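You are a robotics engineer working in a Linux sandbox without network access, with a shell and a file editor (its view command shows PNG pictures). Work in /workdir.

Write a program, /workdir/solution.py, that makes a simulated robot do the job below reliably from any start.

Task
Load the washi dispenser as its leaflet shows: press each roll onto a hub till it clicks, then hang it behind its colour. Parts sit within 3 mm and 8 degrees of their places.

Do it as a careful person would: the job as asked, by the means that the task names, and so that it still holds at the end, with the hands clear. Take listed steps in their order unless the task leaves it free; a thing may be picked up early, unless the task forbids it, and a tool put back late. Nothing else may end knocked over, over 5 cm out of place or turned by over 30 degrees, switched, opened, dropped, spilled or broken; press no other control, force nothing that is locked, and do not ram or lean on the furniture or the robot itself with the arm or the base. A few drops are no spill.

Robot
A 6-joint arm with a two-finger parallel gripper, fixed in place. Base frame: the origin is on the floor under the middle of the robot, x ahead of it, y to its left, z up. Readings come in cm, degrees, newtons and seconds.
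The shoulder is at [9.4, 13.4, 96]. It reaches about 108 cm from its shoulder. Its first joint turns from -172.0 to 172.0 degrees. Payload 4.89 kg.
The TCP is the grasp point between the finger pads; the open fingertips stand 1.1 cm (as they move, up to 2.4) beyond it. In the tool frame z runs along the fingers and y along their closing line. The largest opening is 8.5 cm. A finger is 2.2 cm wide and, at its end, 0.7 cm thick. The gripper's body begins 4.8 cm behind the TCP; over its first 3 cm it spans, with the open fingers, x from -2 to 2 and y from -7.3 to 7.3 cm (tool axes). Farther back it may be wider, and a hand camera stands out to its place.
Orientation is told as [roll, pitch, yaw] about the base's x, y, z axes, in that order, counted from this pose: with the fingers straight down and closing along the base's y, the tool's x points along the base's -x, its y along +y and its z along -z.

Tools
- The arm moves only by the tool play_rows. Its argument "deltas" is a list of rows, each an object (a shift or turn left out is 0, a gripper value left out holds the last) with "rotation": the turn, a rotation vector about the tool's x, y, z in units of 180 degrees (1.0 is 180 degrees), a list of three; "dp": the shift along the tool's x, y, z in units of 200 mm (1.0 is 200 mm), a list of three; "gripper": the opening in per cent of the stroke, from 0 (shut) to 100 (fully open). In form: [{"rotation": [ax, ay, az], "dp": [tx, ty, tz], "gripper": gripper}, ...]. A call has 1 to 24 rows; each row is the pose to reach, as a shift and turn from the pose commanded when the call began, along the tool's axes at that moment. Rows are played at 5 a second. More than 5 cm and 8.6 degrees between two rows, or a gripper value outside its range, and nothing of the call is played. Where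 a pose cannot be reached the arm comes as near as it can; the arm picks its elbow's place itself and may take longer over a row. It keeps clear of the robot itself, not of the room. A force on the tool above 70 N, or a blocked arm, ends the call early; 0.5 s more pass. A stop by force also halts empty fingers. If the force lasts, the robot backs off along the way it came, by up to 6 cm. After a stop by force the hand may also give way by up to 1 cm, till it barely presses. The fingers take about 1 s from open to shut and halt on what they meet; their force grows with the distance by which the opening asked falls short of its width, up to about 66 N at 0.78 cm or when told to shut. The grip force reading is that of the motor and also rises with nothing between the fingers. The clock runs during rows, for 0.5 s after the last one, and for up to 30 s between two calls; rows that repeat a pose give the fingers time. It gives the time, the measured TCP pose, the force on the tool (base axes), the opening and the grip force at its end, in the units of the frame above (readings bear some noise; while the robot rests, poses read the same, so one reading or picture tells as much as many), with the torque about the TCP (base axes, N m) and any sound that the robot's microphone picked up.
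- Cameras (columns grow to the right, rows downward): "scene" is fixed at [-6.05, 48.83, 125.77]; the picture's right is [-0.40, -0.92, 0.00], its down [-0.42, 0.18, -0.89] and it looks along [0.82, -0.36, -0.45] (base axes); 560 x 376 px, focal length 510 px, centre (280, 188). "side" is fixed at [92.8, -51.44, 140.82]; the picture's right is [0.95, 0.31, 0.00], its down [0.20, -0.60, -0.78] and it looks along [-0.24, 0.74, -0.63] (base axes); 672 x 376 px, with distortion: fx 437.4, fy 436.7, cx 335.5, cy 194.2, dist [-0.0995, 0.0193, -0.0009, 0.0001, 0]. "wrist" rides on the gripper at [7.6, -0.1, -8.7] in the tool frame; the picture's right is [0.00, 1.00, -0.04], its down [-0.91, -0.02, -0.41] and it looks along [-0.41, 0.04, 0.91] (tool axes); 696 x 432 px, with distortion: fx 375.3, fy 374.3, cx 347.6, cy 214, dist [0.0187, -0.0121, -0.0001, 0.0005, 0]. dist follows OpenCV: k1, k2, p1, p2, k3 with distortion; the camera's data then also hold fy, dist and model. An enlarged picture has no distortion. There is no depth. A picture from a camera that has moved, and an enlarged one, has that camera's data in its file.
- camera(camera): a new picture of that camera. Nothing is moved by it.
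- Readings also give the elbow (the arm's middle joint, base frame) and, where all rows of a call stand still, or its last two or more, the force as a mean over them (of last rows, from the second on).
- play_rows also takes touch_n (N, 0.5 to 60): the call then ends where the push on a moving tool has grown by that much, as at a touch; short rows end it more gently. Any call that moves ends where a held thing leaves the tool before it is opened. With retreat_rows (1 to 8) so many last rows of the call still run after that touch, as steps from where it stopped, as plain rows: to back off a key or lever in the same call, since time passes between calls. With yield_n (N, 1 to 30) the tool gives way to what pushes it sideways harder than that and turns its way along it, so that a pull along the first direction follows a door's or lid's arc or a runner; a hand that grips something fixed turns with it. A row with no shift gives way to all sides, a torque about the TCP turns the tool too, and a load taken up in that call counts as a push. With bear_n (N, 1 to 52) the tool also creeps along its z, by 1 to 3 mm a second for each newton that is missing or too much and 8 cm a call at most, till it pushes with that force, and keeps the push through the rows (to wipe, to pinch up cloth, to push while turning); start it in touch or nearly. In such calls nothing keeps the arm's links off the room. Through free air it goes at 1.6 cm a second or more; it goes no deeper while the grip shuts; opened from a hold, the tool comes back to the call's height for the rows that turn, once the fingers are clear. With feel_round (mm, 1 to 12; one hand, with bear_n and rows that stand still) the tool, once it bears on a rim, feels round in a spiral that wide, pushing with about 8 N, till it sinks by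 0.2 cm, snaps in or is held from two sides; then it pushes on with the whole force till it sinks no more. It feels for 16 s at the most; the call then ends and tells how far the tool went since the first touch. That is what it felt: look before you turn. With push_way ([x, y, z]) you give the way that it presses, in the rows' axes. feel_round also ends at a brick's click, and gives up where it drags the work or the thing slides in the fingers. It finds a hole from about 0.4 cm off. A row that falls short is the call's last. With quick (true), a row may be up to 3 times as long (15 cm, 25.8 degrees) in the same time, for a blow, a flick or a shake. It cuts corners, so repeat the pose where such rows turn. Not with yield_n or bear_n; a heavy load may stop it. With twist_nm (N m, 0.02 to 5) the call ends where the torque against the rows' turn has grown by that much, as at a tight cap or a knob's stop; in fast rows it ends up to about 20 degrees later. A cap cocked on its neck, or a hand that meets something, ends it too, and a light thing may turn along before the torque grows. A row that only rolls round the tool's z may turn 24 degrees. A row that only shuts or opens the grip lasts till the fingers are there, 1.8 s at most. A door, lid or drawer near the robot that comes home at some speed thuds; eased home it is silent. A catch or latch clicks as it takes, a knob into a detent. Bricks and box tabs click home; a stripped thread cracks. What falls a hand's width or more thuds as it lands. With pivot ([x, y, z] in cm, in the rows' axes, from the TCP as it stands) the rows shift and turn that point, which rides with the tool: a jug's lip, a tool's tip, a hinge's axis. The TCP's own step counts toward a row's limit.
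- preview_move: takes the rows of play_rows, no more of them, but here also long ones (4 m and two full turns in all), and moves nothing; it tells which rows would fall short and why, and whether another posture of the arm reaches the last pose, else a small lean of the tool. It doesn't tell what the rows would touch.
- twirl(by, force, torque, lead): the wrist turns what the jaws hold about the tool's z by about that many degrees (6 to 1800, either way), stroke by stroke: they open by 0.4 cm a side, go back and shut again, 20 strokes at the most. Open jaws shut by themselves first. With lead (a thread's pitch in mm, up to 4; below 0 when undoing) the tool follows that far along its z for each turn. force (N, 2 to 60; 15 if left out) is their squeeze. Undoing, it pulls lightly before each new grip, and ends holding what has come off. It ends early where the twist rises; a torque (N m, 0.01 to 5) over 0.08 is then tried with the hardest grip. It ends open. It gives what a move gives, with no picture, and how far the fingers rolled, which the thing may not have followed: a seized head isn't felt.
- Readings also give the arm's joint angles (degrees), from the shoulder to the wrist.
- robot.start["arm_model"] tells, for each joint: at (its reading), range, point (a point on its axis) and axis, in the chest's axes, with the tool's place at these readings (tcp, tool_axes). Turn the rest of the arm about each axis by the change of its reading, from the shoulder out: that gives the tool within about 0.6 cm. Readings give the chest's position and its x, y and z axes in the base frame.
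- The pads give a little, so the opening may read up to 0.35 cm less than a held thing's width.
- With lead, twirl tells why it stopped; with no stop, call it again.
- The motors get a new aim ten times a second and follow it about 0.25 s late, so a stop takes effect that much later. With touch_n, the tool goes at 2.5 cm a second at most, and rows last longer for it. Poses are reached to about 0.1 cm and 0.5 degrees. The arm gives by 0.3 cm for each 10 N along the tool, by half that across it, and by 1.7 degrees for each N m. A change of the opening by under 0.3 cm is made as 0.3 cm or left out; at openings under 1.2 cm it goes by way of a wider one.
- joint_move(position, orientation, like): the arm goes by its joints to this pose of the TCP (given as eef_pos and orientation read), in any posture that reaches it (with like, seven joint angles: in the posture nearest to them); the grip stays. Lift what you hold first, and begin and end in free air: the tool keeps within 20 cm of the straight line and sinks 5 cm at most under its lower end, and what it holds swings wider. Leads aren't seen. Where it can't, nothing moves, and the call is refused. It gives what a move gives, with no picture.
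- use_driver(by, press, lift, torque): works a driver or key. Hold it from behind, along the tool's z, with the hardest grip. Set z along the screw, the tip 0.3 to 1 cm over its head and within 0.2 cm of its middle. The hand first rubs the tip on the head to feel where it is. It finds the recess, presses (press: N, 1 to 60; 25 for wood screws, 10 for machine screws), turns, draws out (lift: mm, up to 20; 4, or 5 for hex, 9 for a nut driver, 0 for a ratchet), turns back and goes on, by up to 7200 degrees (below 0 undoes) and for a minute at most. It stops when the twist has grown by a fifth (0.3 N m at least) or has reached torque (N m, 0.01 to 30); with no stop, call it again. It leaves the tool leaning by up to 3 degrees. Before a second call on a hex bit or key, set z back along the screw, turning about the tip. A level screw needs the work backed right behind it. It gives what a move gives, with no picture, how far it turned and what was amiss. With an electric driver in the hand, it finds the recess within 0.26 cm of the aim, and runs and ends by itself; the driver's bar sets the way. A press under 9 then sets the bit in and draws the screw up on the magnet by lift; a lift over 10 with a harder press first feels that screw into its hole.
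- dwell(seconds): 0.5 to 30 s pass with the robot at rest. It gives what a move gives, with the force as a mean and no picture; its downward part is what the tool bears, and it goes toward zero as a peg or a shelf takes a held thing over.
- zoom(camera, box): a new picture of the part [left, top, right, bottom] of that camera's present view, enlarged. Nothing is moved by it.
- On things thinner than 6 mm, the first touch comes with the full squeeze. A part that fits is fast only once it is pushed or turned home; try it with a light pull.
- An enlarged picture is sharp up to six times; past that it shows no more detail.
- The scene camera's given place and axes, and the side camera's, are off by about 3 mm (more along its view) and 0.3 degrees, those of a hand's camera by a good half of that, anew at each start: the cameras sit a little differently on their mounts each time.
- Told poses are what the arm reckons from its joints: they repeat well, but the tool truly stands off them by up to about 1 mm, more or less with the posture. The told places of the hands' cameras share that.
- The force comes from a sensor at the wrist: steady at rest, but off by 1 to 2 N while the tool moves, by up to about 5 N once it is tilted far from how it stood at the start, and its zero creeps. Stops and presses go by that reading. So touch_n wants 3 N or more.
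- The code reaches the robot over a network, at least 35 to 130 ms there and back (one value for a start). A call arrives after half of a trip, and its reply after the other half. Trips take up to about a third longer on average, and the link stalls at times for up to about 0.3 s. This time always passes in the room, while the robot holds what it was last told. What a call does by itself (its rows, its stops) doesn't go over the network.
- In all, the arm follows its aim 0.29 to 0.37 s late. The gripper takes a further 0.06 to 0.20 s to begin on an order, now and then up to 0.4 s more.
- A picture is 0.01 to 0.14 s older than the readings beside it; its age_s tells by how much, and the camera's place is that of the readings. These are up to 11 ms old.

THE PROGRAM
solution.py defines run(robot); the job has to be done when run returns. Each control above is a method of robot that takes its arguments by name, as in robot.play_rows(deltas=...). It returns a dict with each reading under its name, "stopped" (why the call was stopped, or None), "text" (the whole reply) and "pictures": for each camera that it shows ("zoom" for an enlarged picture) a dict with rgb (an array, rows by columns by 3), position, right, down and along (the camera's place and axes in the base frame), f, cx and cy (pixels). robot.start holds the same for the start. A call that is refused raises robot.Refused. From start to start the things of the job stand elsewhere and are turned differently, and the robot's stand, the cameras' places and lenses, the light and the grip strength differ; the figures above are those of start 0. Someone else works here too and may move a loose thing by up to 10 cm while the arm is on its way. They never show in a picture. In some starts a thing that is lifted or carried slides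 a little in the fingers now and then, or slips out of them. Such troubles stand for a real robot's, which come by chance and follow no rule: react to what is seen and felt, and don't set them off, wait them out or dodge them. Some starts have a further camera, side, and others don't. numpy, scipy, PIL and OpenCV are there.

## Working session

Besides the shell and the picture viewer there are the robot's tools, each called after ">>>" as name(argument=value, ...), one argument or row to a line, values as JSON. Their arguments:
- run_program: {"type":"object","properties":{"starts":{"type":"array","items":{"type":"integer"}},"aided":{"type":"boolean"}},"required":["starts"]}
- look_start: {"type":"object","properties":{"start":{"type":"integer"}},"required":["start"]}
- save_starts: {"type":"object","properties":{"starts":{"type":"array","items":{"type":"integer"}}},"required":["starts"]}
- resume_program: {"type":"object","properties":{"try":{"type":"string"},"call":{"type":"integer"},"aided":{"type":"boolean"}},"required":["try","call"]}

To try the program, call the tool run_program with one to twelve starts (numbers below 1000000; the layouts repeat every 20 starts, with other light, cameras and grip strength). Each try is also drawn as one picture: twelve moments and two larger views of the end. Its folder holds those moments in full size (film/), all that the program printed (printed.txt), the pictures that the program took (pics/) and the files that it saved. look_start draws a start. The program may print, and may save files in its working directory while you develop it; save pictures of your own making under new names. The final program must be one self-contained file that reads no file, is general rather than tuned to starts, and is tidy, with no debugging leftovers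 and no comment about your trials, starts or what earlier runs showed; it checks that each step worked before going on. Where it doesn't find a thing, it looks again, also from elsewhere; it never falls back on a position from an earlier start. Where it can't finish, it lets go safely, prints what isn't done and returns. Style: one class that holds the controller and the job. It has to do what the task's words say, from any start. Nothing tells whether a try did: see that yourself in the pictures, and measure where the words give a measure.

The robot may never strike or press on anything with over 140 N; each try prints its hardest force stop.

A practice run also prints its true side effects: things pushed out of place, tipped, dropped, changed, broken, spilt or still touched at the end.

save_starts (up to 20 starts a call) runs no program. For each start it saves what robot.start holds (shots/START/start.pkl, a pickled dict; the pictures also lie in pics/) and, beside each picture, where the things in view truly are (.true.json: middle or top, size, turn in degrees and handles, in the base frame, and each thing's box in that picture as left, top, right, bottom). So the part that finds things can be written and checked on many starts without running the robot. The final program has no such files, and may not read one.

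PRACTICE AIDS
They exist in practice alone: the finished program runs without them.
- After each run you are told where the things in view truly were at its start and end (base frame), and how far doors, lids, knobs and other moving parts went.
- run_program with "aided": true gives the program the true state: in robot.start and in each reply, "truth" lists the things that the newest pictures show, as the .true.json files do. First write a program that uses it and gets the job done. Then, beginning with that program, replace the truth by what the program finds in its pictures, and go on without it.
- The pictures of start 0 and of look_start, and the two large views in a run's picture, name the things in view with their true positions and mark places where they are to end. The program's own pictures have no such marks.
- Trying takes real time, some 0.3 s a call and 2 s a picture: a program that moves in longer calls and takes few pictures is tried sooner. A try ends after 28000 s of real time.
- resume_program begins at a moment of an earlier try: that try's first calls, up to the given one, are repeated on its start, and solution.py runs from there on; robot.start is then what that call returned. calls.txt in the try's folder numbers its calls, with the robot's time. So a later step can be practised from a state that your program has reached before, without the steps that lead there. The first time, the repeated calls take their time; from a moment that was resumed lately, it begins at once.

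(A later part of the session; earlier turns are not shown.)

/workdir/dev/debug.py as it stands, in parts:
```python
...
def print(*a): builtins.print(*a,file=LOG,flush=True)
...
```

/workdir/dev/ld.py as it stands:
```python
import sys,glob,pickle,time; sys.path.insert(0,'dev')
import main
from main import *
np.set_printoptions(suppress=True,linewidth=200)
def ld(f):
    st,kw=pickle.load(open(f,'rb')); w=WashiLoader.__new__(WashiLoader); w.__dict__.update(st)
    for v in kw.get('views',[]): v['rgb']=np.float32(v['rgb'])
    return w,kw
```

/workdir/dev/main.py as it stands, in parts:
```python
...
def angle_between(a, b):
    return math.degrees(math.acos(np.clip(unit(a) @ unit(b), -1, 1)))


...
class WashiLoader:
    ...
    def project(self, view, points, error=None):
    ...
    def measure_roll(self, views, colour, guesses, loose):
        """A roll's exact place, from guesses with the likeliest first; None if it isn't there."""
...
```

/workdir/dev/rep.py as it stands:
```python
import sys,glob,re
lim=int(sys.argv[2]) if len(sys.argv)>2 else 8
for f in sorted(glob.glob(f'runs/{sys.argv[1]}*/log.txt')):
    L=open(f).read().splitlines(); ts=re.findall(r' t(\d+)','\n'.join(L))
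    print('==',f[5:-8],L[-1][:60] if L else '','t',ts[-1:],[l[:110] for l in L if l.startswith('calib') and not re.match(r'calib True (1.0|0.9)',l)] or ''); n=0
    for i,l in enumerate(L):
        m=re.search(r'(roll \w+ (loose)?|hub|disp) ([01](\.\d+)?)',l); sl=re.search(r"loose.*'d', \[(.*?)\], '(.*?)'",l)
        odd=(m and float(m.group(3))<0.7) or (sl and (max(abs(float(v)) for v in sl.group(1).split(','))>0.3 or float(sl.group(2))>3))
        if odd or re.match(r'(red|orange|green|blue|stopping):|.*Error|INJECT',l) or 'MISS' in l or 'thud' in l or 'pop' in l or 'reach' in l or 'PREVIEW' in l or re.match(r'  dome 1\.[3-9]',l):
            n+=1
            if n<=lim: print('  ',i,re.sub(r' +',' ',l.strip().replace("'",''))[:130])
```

```bash
cd /workdir; python dev/rep.py 026 6; grep -n "PICK green" runs/026_start3011/log.txt; awk '/PICK green/{f=1} f' runs/026_start3011/log.txt | head -32 | sed 's/true None.*//' | cut -c1-190
```

```text
== 026_start3004 all four rolls are hung t ['512'] 
   2 d02 MISS dispenser 1
   13 red: the fingers didnt close on the roll
== 026_start3010 all four rolls are hung t ['434'] 
   69 d37 roll blue loose 1.0 ([57.9, -0.97, 84.31], d, [-0.51, -0.83, 0.05], 2.0) true None
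== 026_start3011 not done: the rolls green are not hung t ['1238'] 
   37 d21 roll orange loose 0.94 ([78.84, -6.3, 83.54], d, [0.22, 0.09, 0.62], 2.4) true None
   39 orange: the roll has turned in the fingers
   45 orange: the hub didnt go into its notches
   48 d29 roll orange loose 0.89 ([78.23, -6.36, 83.94], d, [-0.29, 0.07, 1.14], 14.8) true None
   50 orange: the roll has turned in the fingers
   58 orange: no room to hang the roll as it is held
== 026_start3012 all four rolls are hung t ['434'] 
== 026_start3013 all four rolls are hung t ['439'] 
== 026_start3014 all four rolls are hung t ['557'] 
73:PICK green #400 t522
81:PICK green #433 t563
146:PICK green #745 t972
171:PICK green #875 t1147
PICK green #400 t522
  d42 roll green  1.0 ([82.89, -26.78, 73.1], 'd', [0.18, -0.24, 0.01], '0.0') 
  in hand [[-0.62, 0.0, 1.95], [0.5, -0.0, -0.87]] w 4.4
  d43 roll green loose 1.0 ([67.96, 17.37, 85.55], 'd', [-0.02, -0.05, 0.02], '0.6') 
  d44 hub 1.0 ([69.77, 12.28, 74.07], [-0.09, 0.01, 0.0])
   #425 t554 [] stopped in row 15: TOUCH F [-0.6, -1.1, 1.8] w 4.4
  lowered: off [0.06, 0.07, 0.17] F [-0.6, -1.1, 1.8]
   #429 t558 ['heard: snap']  F [-4.7, 0.6, 14.3] w 4.4
PICK green #433 t563
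  d45 roll green  0.96 ([69.8, 12.5, 74.94], 'd', [0.03, 0.22, 0.0], '0.0') 
  in hand [[-0.79, -0.0, 1.28], [0.91, 0.0, -0.42]] w 4.4
  d46 roll green loose 0.84 ([81.53, -7.21, 82.72], 'd', [0.07, 0.02, -0.01], '3.7') 
  d47 disp 1.0 [-0.01, -0.01, -0.01, -0.02]
   #463 t605 [] stopped in row 14: TOUCH F [0.5, -0.6, 1.8] w 4.37
  eased 4.00(0.3,0.6,0.5) 4.02(0.7,0.5,0.3) 4.00(0.7,0.3,0.3) 2.73(-0.6,0.5,1.8)
green: the hub didn't go into its notches
  d48 hubs [67.79, 7.0, 74.07, 29.05] [[73.39, 5.4]]
  d49 disp 1.0 [-0.04, -0.04, 0.02, -0.26]
  d50 roll green loose 0.84 ([81.43, -7.12, 83.11], 'd', [-0.02, 0.04, 0.2], '2.2') 
  d51 disp 1.0 [0.0, 0.01, 0.01, -0.07]
  eased 1.69(-1.9,-0.2,1.4) 1.58(0.0,0.7,0.8) 1.47(0.7,0.7,0.6) 1.50(-2.6,1.2,0.5) 1.49(-1.1,1.7,0.6) 1.46(-2.2,0.2,2.5) 1.40(-2.5,0.1,1.7) 1.21(-0.9,0.9,1.1) 1.20(-0.5,1.1,1.0)
green: the hub didn't go into its notches
  d52 hubs [67.79, 7.0, 74.07, 29.05] [[73.39, 5.4]]
  d53 disp 1.0 [-0.02, -0.03, -0.01, -0.03]
  d54 roll green loose 0.74 ([81.29, -7.14, 82.76], 'd', [-0.13, 0.06, -0.07], '4.5') 
  d55 disp 1.0 [-0.02, 0.01, -0.01, -0.13]
   #534 t702 [] stopped in row 12: TOUCH F [0.2, -1.5, 0.7] w 4.31
  eased 3.99(0.1,-2.0,-0.1) 3.07(0.5,-1.4,0.7)
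green: the hub didn't go into its notches
  d56 hubs [68.12, 7.0, 74.07, 28.11] [[73.39, 5.4]]
  d57 disp 1.0 [-0.0, -0.07, -0.01, 0.03]
  d58 roll green loose 0.81 ([81.01, -7.04, 83.6], 'd', [-0.43, 0.06, 0.73], '1.9') 
```

```bash
cd /workdir && (grep calib runs/026_start3011/log.txt; sed -n '10,72p;105,200p' runs/026_start3011/log.txt) | grep -v -E " (disp|hubs) " | sed -E "s/true None.*//; s/ +/ /g; s/'//g" | cut -c1-150 | head -95
```

```text
PICK red #80 t85
 d09 roll red 1.0 ([101.49, -23.08, 73.1], d, [0.05, -0.13, 0.01], 0.0) 
 in hand [[-0.39, -0.0, 2.02], [0.34, -0.0, -0.94]] w 4.4
 d10 roll red loose 0.9 ([67.69, 5.6, 86.19], d, [-0.05, 0.0, 0.04], 0.1) 
 d11 hub 1.0 ([67.13, 1.64, 74.07], [0.15, -0.09, 0.0])
 #103 t124 [] stopped in row 16: TOUCH F [-0.6, -1.0, 1.9] w 4.37
 lowered: off [0.07, -0.04, 0.05] F [-0.6, -1.0, 1.9]
 #106 t127 [heard: snap] F [-3.0, 1.1, 12.2] w 4.37
PICK red #110 t132
 d12 roll red 0.97 ([67.34, 1.84, 74.94], d, [0.21, 0.21, 0.0], 0.0) 
 in hand [[-0.73, -0.0, 1.08], [0.94, 0.0, -0.34]] w 4.4
 d13 roll red loose 1.0 ([75.71, -5.83, 82.98], d, [0.06, -0.03, 0.1], 0.2) 
 eased 4.01(0.2,-1.9,0.4) 4.01(0.0,-1.7,0.4) 2.56(-0.1,-1.6,0.5) 1.82(-0.1,-2.0,0.4) 1.66(0.2,-2.0,0.5) 1.36(-0.1,-1.9,0.3) 1.03(-0.6,-2.2,0.5) 0.82(-
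 d16 body red ([[75.69, -5.71, 76.41], [0.97, -0.24, -0.0]], d, [-0.0, 0.03, 0.02], 0.2) 
PICK orange #160 t200
 d17 roll orange 1.0 ([91.03, -18.4, 73.1], d, [0.16, -0.02, 0.01], 0.0) 
 in hand [[-0.05, 0.0, 1.72], [0.0, -0.0, -1.0]] w 4.43
 d18 roll orange loose 1.0 ([63.17, 8.44, 86.84], d, [-0.07, -0.03, 0.09], 0.1) 
 d19 hub 1.0 ([63.35, 8.43, 74.07], [0.17, 0.0, 0.0])
 #183 t230 [] stopped in row 15: TOUCH F [-0.4, -0.6, 1.9] w 4.37
 lowered: off [0.07, -0.05, 0.21] F [-0.4, -0.6, 1.9]
 #186 t233 [heard: snap] F [-1.6, -1.1, 12.5] w 4.37
PICK orange #190 t239
 d20 roll orange 0.86 ([63.57, 8.48, 74.94], d, [0.22, 0.06, 0.0], 0.0) 
 in hand [[-0.76, -0.0, 1.15], [0.94, 0.0, -0.34]] w 4.37
 d21 roll orange loose 0.94 ([78.84, -6.3, 83.54], d, [0.22, 0.09, 0.62], 2.4) 
orange: the roll has turned in the fingers
 d25 roll orange loose 0.81 ([78.61, -6.42, 83.0], d, [-0.0, -0.02, 0.16], 1.3) 
 eased 1.69(-1.7,0.2,1.0) 1.47(-3.9,-0.7,1.3) 1.28(-2.5,1.2,1.6) 1.20(-0.5,0.4,0.5) 1.22(-2.9,0.1,0.9) 1.11(-0.1,0.6,0.1) 1.11(0.0,0.7,0.3) 1.08(0.5,0
orange: the hub didnt go into its notches
 d29 roll orange loose 0.89 ([78.23, -6.36, 83.94], d, [-0.29, 0.07, 1.14], 14.8) 
orange: the roll has turned in the fingers
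 #305 t398 [] stopped in row 18: TOUCH F [-1.7, -3.0, 2.0] w 4.71
 #307 t400 [] stopped in row 4: TOUCH; F [-2.3, -2.8, 1.2] w 4.71
 #309 t401 [] stopped in row 4: TOUCH; F [-1.9, -2.6, 2.0] w 4.77
 #311 t403 [] stopped in row 4: TOUCH; F [-2.0, -2.6, 2.7] w 4.77
 lowered: off [0.03, -0.06, 0.64] F [-2.0, -2.6, 2.7]
orange: no room to hang the roll as it is held
 d35 body orange ([[63.98, 10.32, 75.41], [-0.01, 0.01, 1.0]], d, [0.06, 0.11, -0.95], 0.5) 
 dome True
 d36 roll orange loose 0.91 ([63.96, 10.35, 75.44], d, [-0.02, 0.03, 0.03], 1.1) 
PICK orange #354 t459
 d37 roll orange 0.84 ([64.1, 10.38, 75.44], d, [0.14, 0.04, 0.0], 0.0) 
 in hand [[-0.34, -0.0, 0.99], [0.94, 0.0, -0.34]] w 4.4
 d38 roll orange loose 0.95 ([78.62, -6.51, 83.03], d, [0.12, -0.02, 0.15], 0.4) 
 eased 3.98(0.3,-2.2,0.1) 2.49(-0.3,-2.1,0.1) 1.88(-0.2,-1.4,0.4) 1.66(-0.1,-1.9,0.3) 1.35(0.4,-2.0,0.2) 1.05(1.7,-1.9,0.6) 1.05(0.0,-2.3,0.1) 0.72(-2
 d41 body orange ([[78.55, -6.45, 76.36], [0.97, -0.23, -0.0]], d, [-0.04, -0.01, -0.02], 0.6) 
 #563 t741 [] stopped in row 12: TOUCH F [-1.1, -0.2, 0.9] w 4.31
 eased 4.02(0.7,0.5,0.5) 3.98(0.1,0.4,0.6) 4.00(1.0,0.0,0.4) 3.03(1.0,0.5,0.9)
green: the hub didnt go into its notches
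 #572 t758 [] stopped in row 20: TOUCH F [0.2, -2.2, 2.1] w 4.31
 #574 t759 [] stopped in row 4: TOUCH; F [0.7, -1.8, 2.4] w 4.31
 #576 t760 [] stopped in row 4: TOUCH; F [-0.1, -1.8, 3.0] w 4.31
 #578 t762 [] stopped in row 5: TOUCH; F [0.1, -1.9, 1.7] w 4.31
 lowered: off [0.02, -0.05, 0.24] F [0.1, -1.9, 1.7]
PICK blue #581 t766
 d60 roll blue 1.0 ([93.68, -31.61, 73.09], d, [0.16, -0.02, 0.01], 0.0) 
 in hand [[-0.15, 0.0, 1.97], [0.17, 0.0, -0.99]] w 4.4
 d61 roll blue loose 1.0 ([73.67, 3.55, 86.79], d, [0.06, 0.05, 0.03], 0.2) 
 d62 hub 1.0 ([73.44, 5.51, 74.07], [0.04, 0.11, 0.0])
 #605 t797 [] stopped in row 15: TOUCH F [0.2, -0.8, 0.9] w 4.4
 lowered: off [0.11, -0.04, 0.17] F [0.2, -0.8, 0.9]
 #609 t801 [heard: snap] F [-2.1, -2.0, 16.2] w 4.4
PICK blue #613 t806
 d63 roll blue 1.0 ([73.53, 5.46, 74.95], d, [0.1, -0.05, 0.01], 0.0) 
 in hand [[-0.88, -0.0, 1.42], [0.86, 0.0, -0.5]] w 4.4
 d64 roll blue loose 1.0 ([84.37, -7.73, 82.89], d, [-0.05, 0.07, 0.06], 0.6) 
 eased 4.03(1.0,0.1,0.6) 2.55(1.0,0.2,0.5) 1.90(0.9,0.3,0.3) 1.60(0.7,0.5,0.6) 1.29(1.1,0.3,0.4) 1.10(0.9,0.6,0.3) 0.79(0.9,0.7,0.1) 0.48(1.1,0.3,0.9)
 d67 body blue ([[84.34, -7.82, 76.48], [0.98, -0.22, -0.0]], d, [-0.06, -0.01, 0.13], 1.1) 
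PICK blue #660 t866
 d68 body blue ([[84.26, -7.79, 76.44], [-0.97, 0.24, -0.02]], d, [-0.14, 0.03, 0.1], 1.3) 
 in hand [[-0.07, 0.0, 0.97], [-0.94, -0.0, 0.34]] w 4.37
 d69 roll blue loose 1.0 ([84.42, -7.76, 82.96], d, [0.09, 0.04, 0.11], 2.0) 
 eased 2.47(-0.8,-1.3,0.6) 1.93(0.4,-0.8,0.5) 1.84(-0.9,-1.1,0.4) 1.57(-0.4,-1.1,0.4) 1.26(-1.2,-0.7,0.8) 1.05(-1.1,-0.9,0.5) 0.67(-1.3,-0.8,0.6) 0.47
 d72 body blue ([[84.42, -7.83, 76.42], [0.97, -0.22, 0.01]], d, [0.03, -0.01, 0.07], 0.7) 
 d74 body red ([[75.53, -5.7, 76.4], [0.97, -0.23, -0.0]], d, [-0.06, 0.01, 0.02], 0.3) 
 d75 body orange ([[78.49, -6.43, 76.34], [0.97, -0.23, 0.01]], d, [-0.04, -0.01, -0.04], 0.6) 
 d76 body green None 
 d77 body blue ([[84.58, -7.86, 76.5], [0.97, -0.23, 0.09]], d, [0.17, -0.04, 0.11], 5.0) 
 d78 body green ([[69.72, 12.46, 74.96], [0.0, -0.01, 1.0]], d, [-0.07, -0.04, 0.11], 0.3) 
 dome True
 d79 roll green loose 0.99 ([69.72, 12.46, 74.97], d, [-0.01, -0.0, 0.0], 0.7) 
PICK green #745 t972
 d80 roll green 0.91 ([69.81, 12.46, 74.97], d, [0.09, 0.01, 0.0], 0.0) 
 in hand [[-0.86, 0.0, 1.3], [0.91, -0.0, -0.42]] w 4.4
 d81 roll green loose 0.83 ([81.6, -7.19, 82.83], d, [0.23, -0.03, -0.12], 2.9) 
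 #777 t1018 [] stopped in row 12: TOUCH F [-0.6, -0.2, 1.2] w 4.4
 eased 3.95(1.1,0.3,0.5) 4.07(1.0,0.2,0.0) 3.97(0.5,0.8,0.3) 2.99(0.5,0.3,1.2)
green: the hub didnt go into its notches
 d85 roll green loose 0.8 ([81.23, -7.03, 83.35], d, [-0.21, 0.07, 0.48], 4.4) 
 #806 t1055 [] stopped in row 13: TOUCH F [-0.7, -0.6, 0.9] w 4.31
 eased 3.97(1.0,0.1,0.8) 3.97(1.2,0.3,0.1) 4.05(0.8,0.1,0.2) 3.03(0.5,0.7,0.9)
green: the hub didnt go into its notches
 #832 t1093 [] stopped in row 21: TOUCH F [-0.7, -3.3, 1.9] w 4.31
 lowered: off [-0.04, 0.01, 0.15] F [-0.7, -3.3, 1.9]
```

```bash
cd /workdir && python dev/v2.py 026_start3011/d21 026_start3011/d29 026_start3011/d46 026_start3011/d50 026_start3011/d54 026_start3011/d58 | tail -3
```

```text
026_start3011/d58 [ 0.59 -0.09 -0.44  1.1  -9.87] 0.31
026_start3011/d58 [ -0.08   0.18   0.67 -10.43   8.  ] 0.69
026_start3011/d58 [  0.03  -0.04   0.67 -10.36   7.77] 0.69
```

View /workdir/dev/o.png

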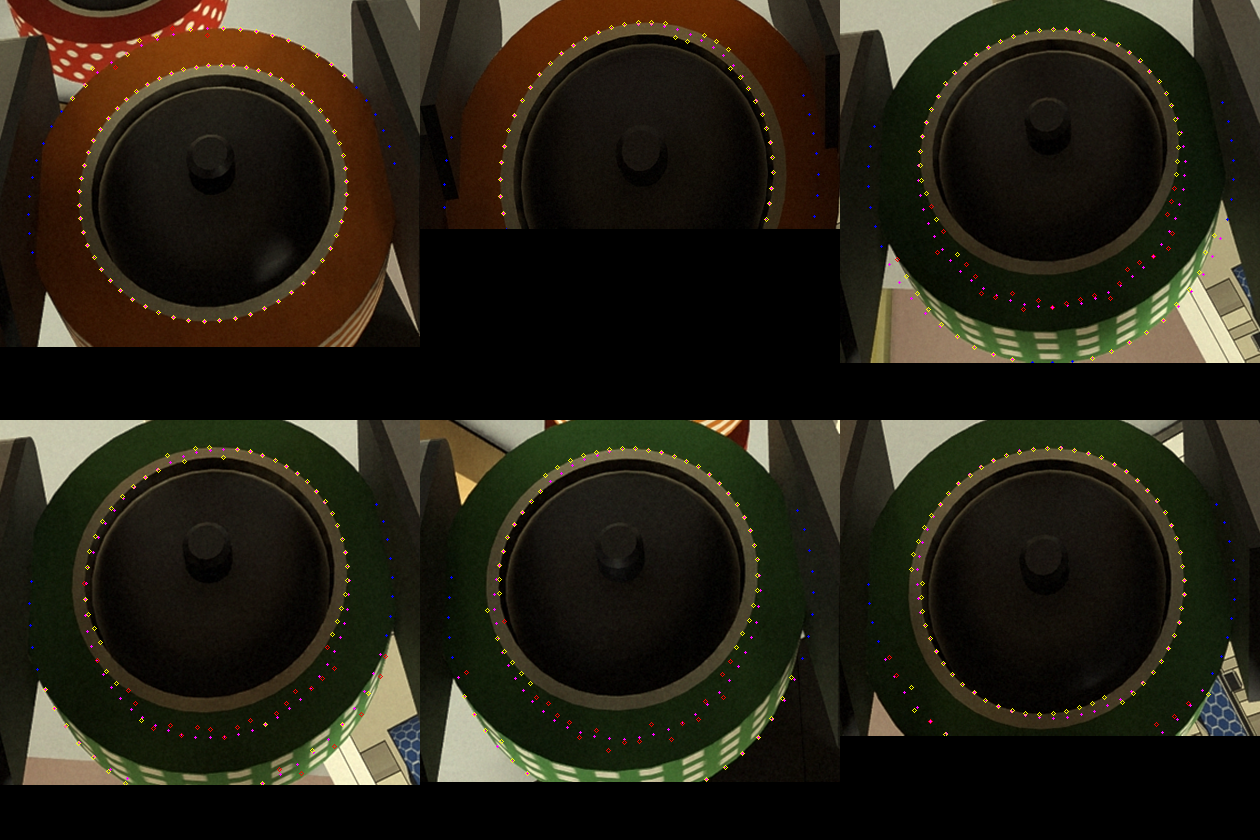

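```bash
cd /workdir && cat > dev/v2.py <<'EOF'
from ld import *
ims=[]
for f in sys.argv[1:]:
    w,k=ld(glob.glob('runs/'+f+'*')[0]); rec=[]; res=[]
    te=w.trace_edges
    def spy(view,points,*a):
        r=te(view,points,*a); rec.append((view,points,r)); return r
    w.trace_edges=spy
    ff=w.fit_face
    def spy2(*a):
        p,ag=ff(*a); res.append((p,ag,rec[-len(k['views'])])); return p,ag
    w.fit_face=spy2
    P=w.measure_roll(**k)
    p,ag,(v,pts,(found,n,good,seen))=next((r for r in res if r[0] is P),max(res,key=lambda r:r[1]))
    print(f,round(ag,2),np.round(p[0]-k['guesses'][0][0],2),round(angle_between(p[1],k['guesses'][0][1]),1))
    px=w.project(v,pts); lo=np.int32(px.min(0)-25).clip(0); hi=np.int32(px.max(0)+25)
    im=np.uint8(255*(v['rgb'].clip(0,255)/255)**0.6)[lo[1]:hi[1],lo[0]:hi[0]]; sc=420/max(im.shape[:2]); im=cv2.resize(im,None,fx=sc,fy=sc,interpolation=cv2.INTER_CUBIC)
    for p,q,g,s in zip(px,found,good,seen):
        cv2.circle(im,tuple(np.int32((p+.5-lo)*sc)),1,(255,0,255) if s else (0,0,255),-1)
        if s: cv2.circle(im,tuple(np.int32((q+.5-lo)*sc)),2,(255,255,0) if g else (255,0,0),1)
    o=np.zeros((380,420,3),np.uint8); im=im[:380,:420]; o[:im.shape[0],:im.shape[1]]=im; ims.append(o)
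while len(ims)%3 and len(ims)>3: ims.append(o*0)
cv2.imwrite('dev/o.png',np.vstack([np.hstack(ims[i:i+3]) for i in range(0,len(ims),3)])[...,::-1])
EOF
python dev/v2.py 026_start3011/d25 026_start3011/d29 026_start3011/d46 026_start3011/d50 026_start3011/d54 026_start3011/d81; grep calib runs/026_start3011/log.txt; grep calib runs/024_start31/log.txt
```

```text
026_start3011/d25 0.81 [-0.   -0.02  0.16] 1.3
026_start3011/d29 0.89 [-0.29  0.07  1.14] 14.8
026_start3011/d46 0.84 [ 0.08  0.02 -0.01] 3.7
026_start3011/d50 0.84 [-0.02  0.04  0.2 ] 2.2
026_start3011/d54 0.76 [-0.13  0.06 -0.07] 4.6
026_start3011/d81 0.83 [ 0.22 -0.03 -0.12] 3.0
calib True 0.99 disp [78.88, -11.66, 75.57, -14.2] s 0.9449 table 72.40 lens [0.09, 0.14, 0.11, 0.07, 0.05, 0.09] true None
calib True 0.94 disp [78.96, -11.73, 75.7, -14.21] s 0.9453 table 72.53 lens [-0.2, -0.01, -0.31, 0.03, -0.06, -0.0] true ([72.5, 77.6], [13.2, 9.2, 5.1], -14.0)
```

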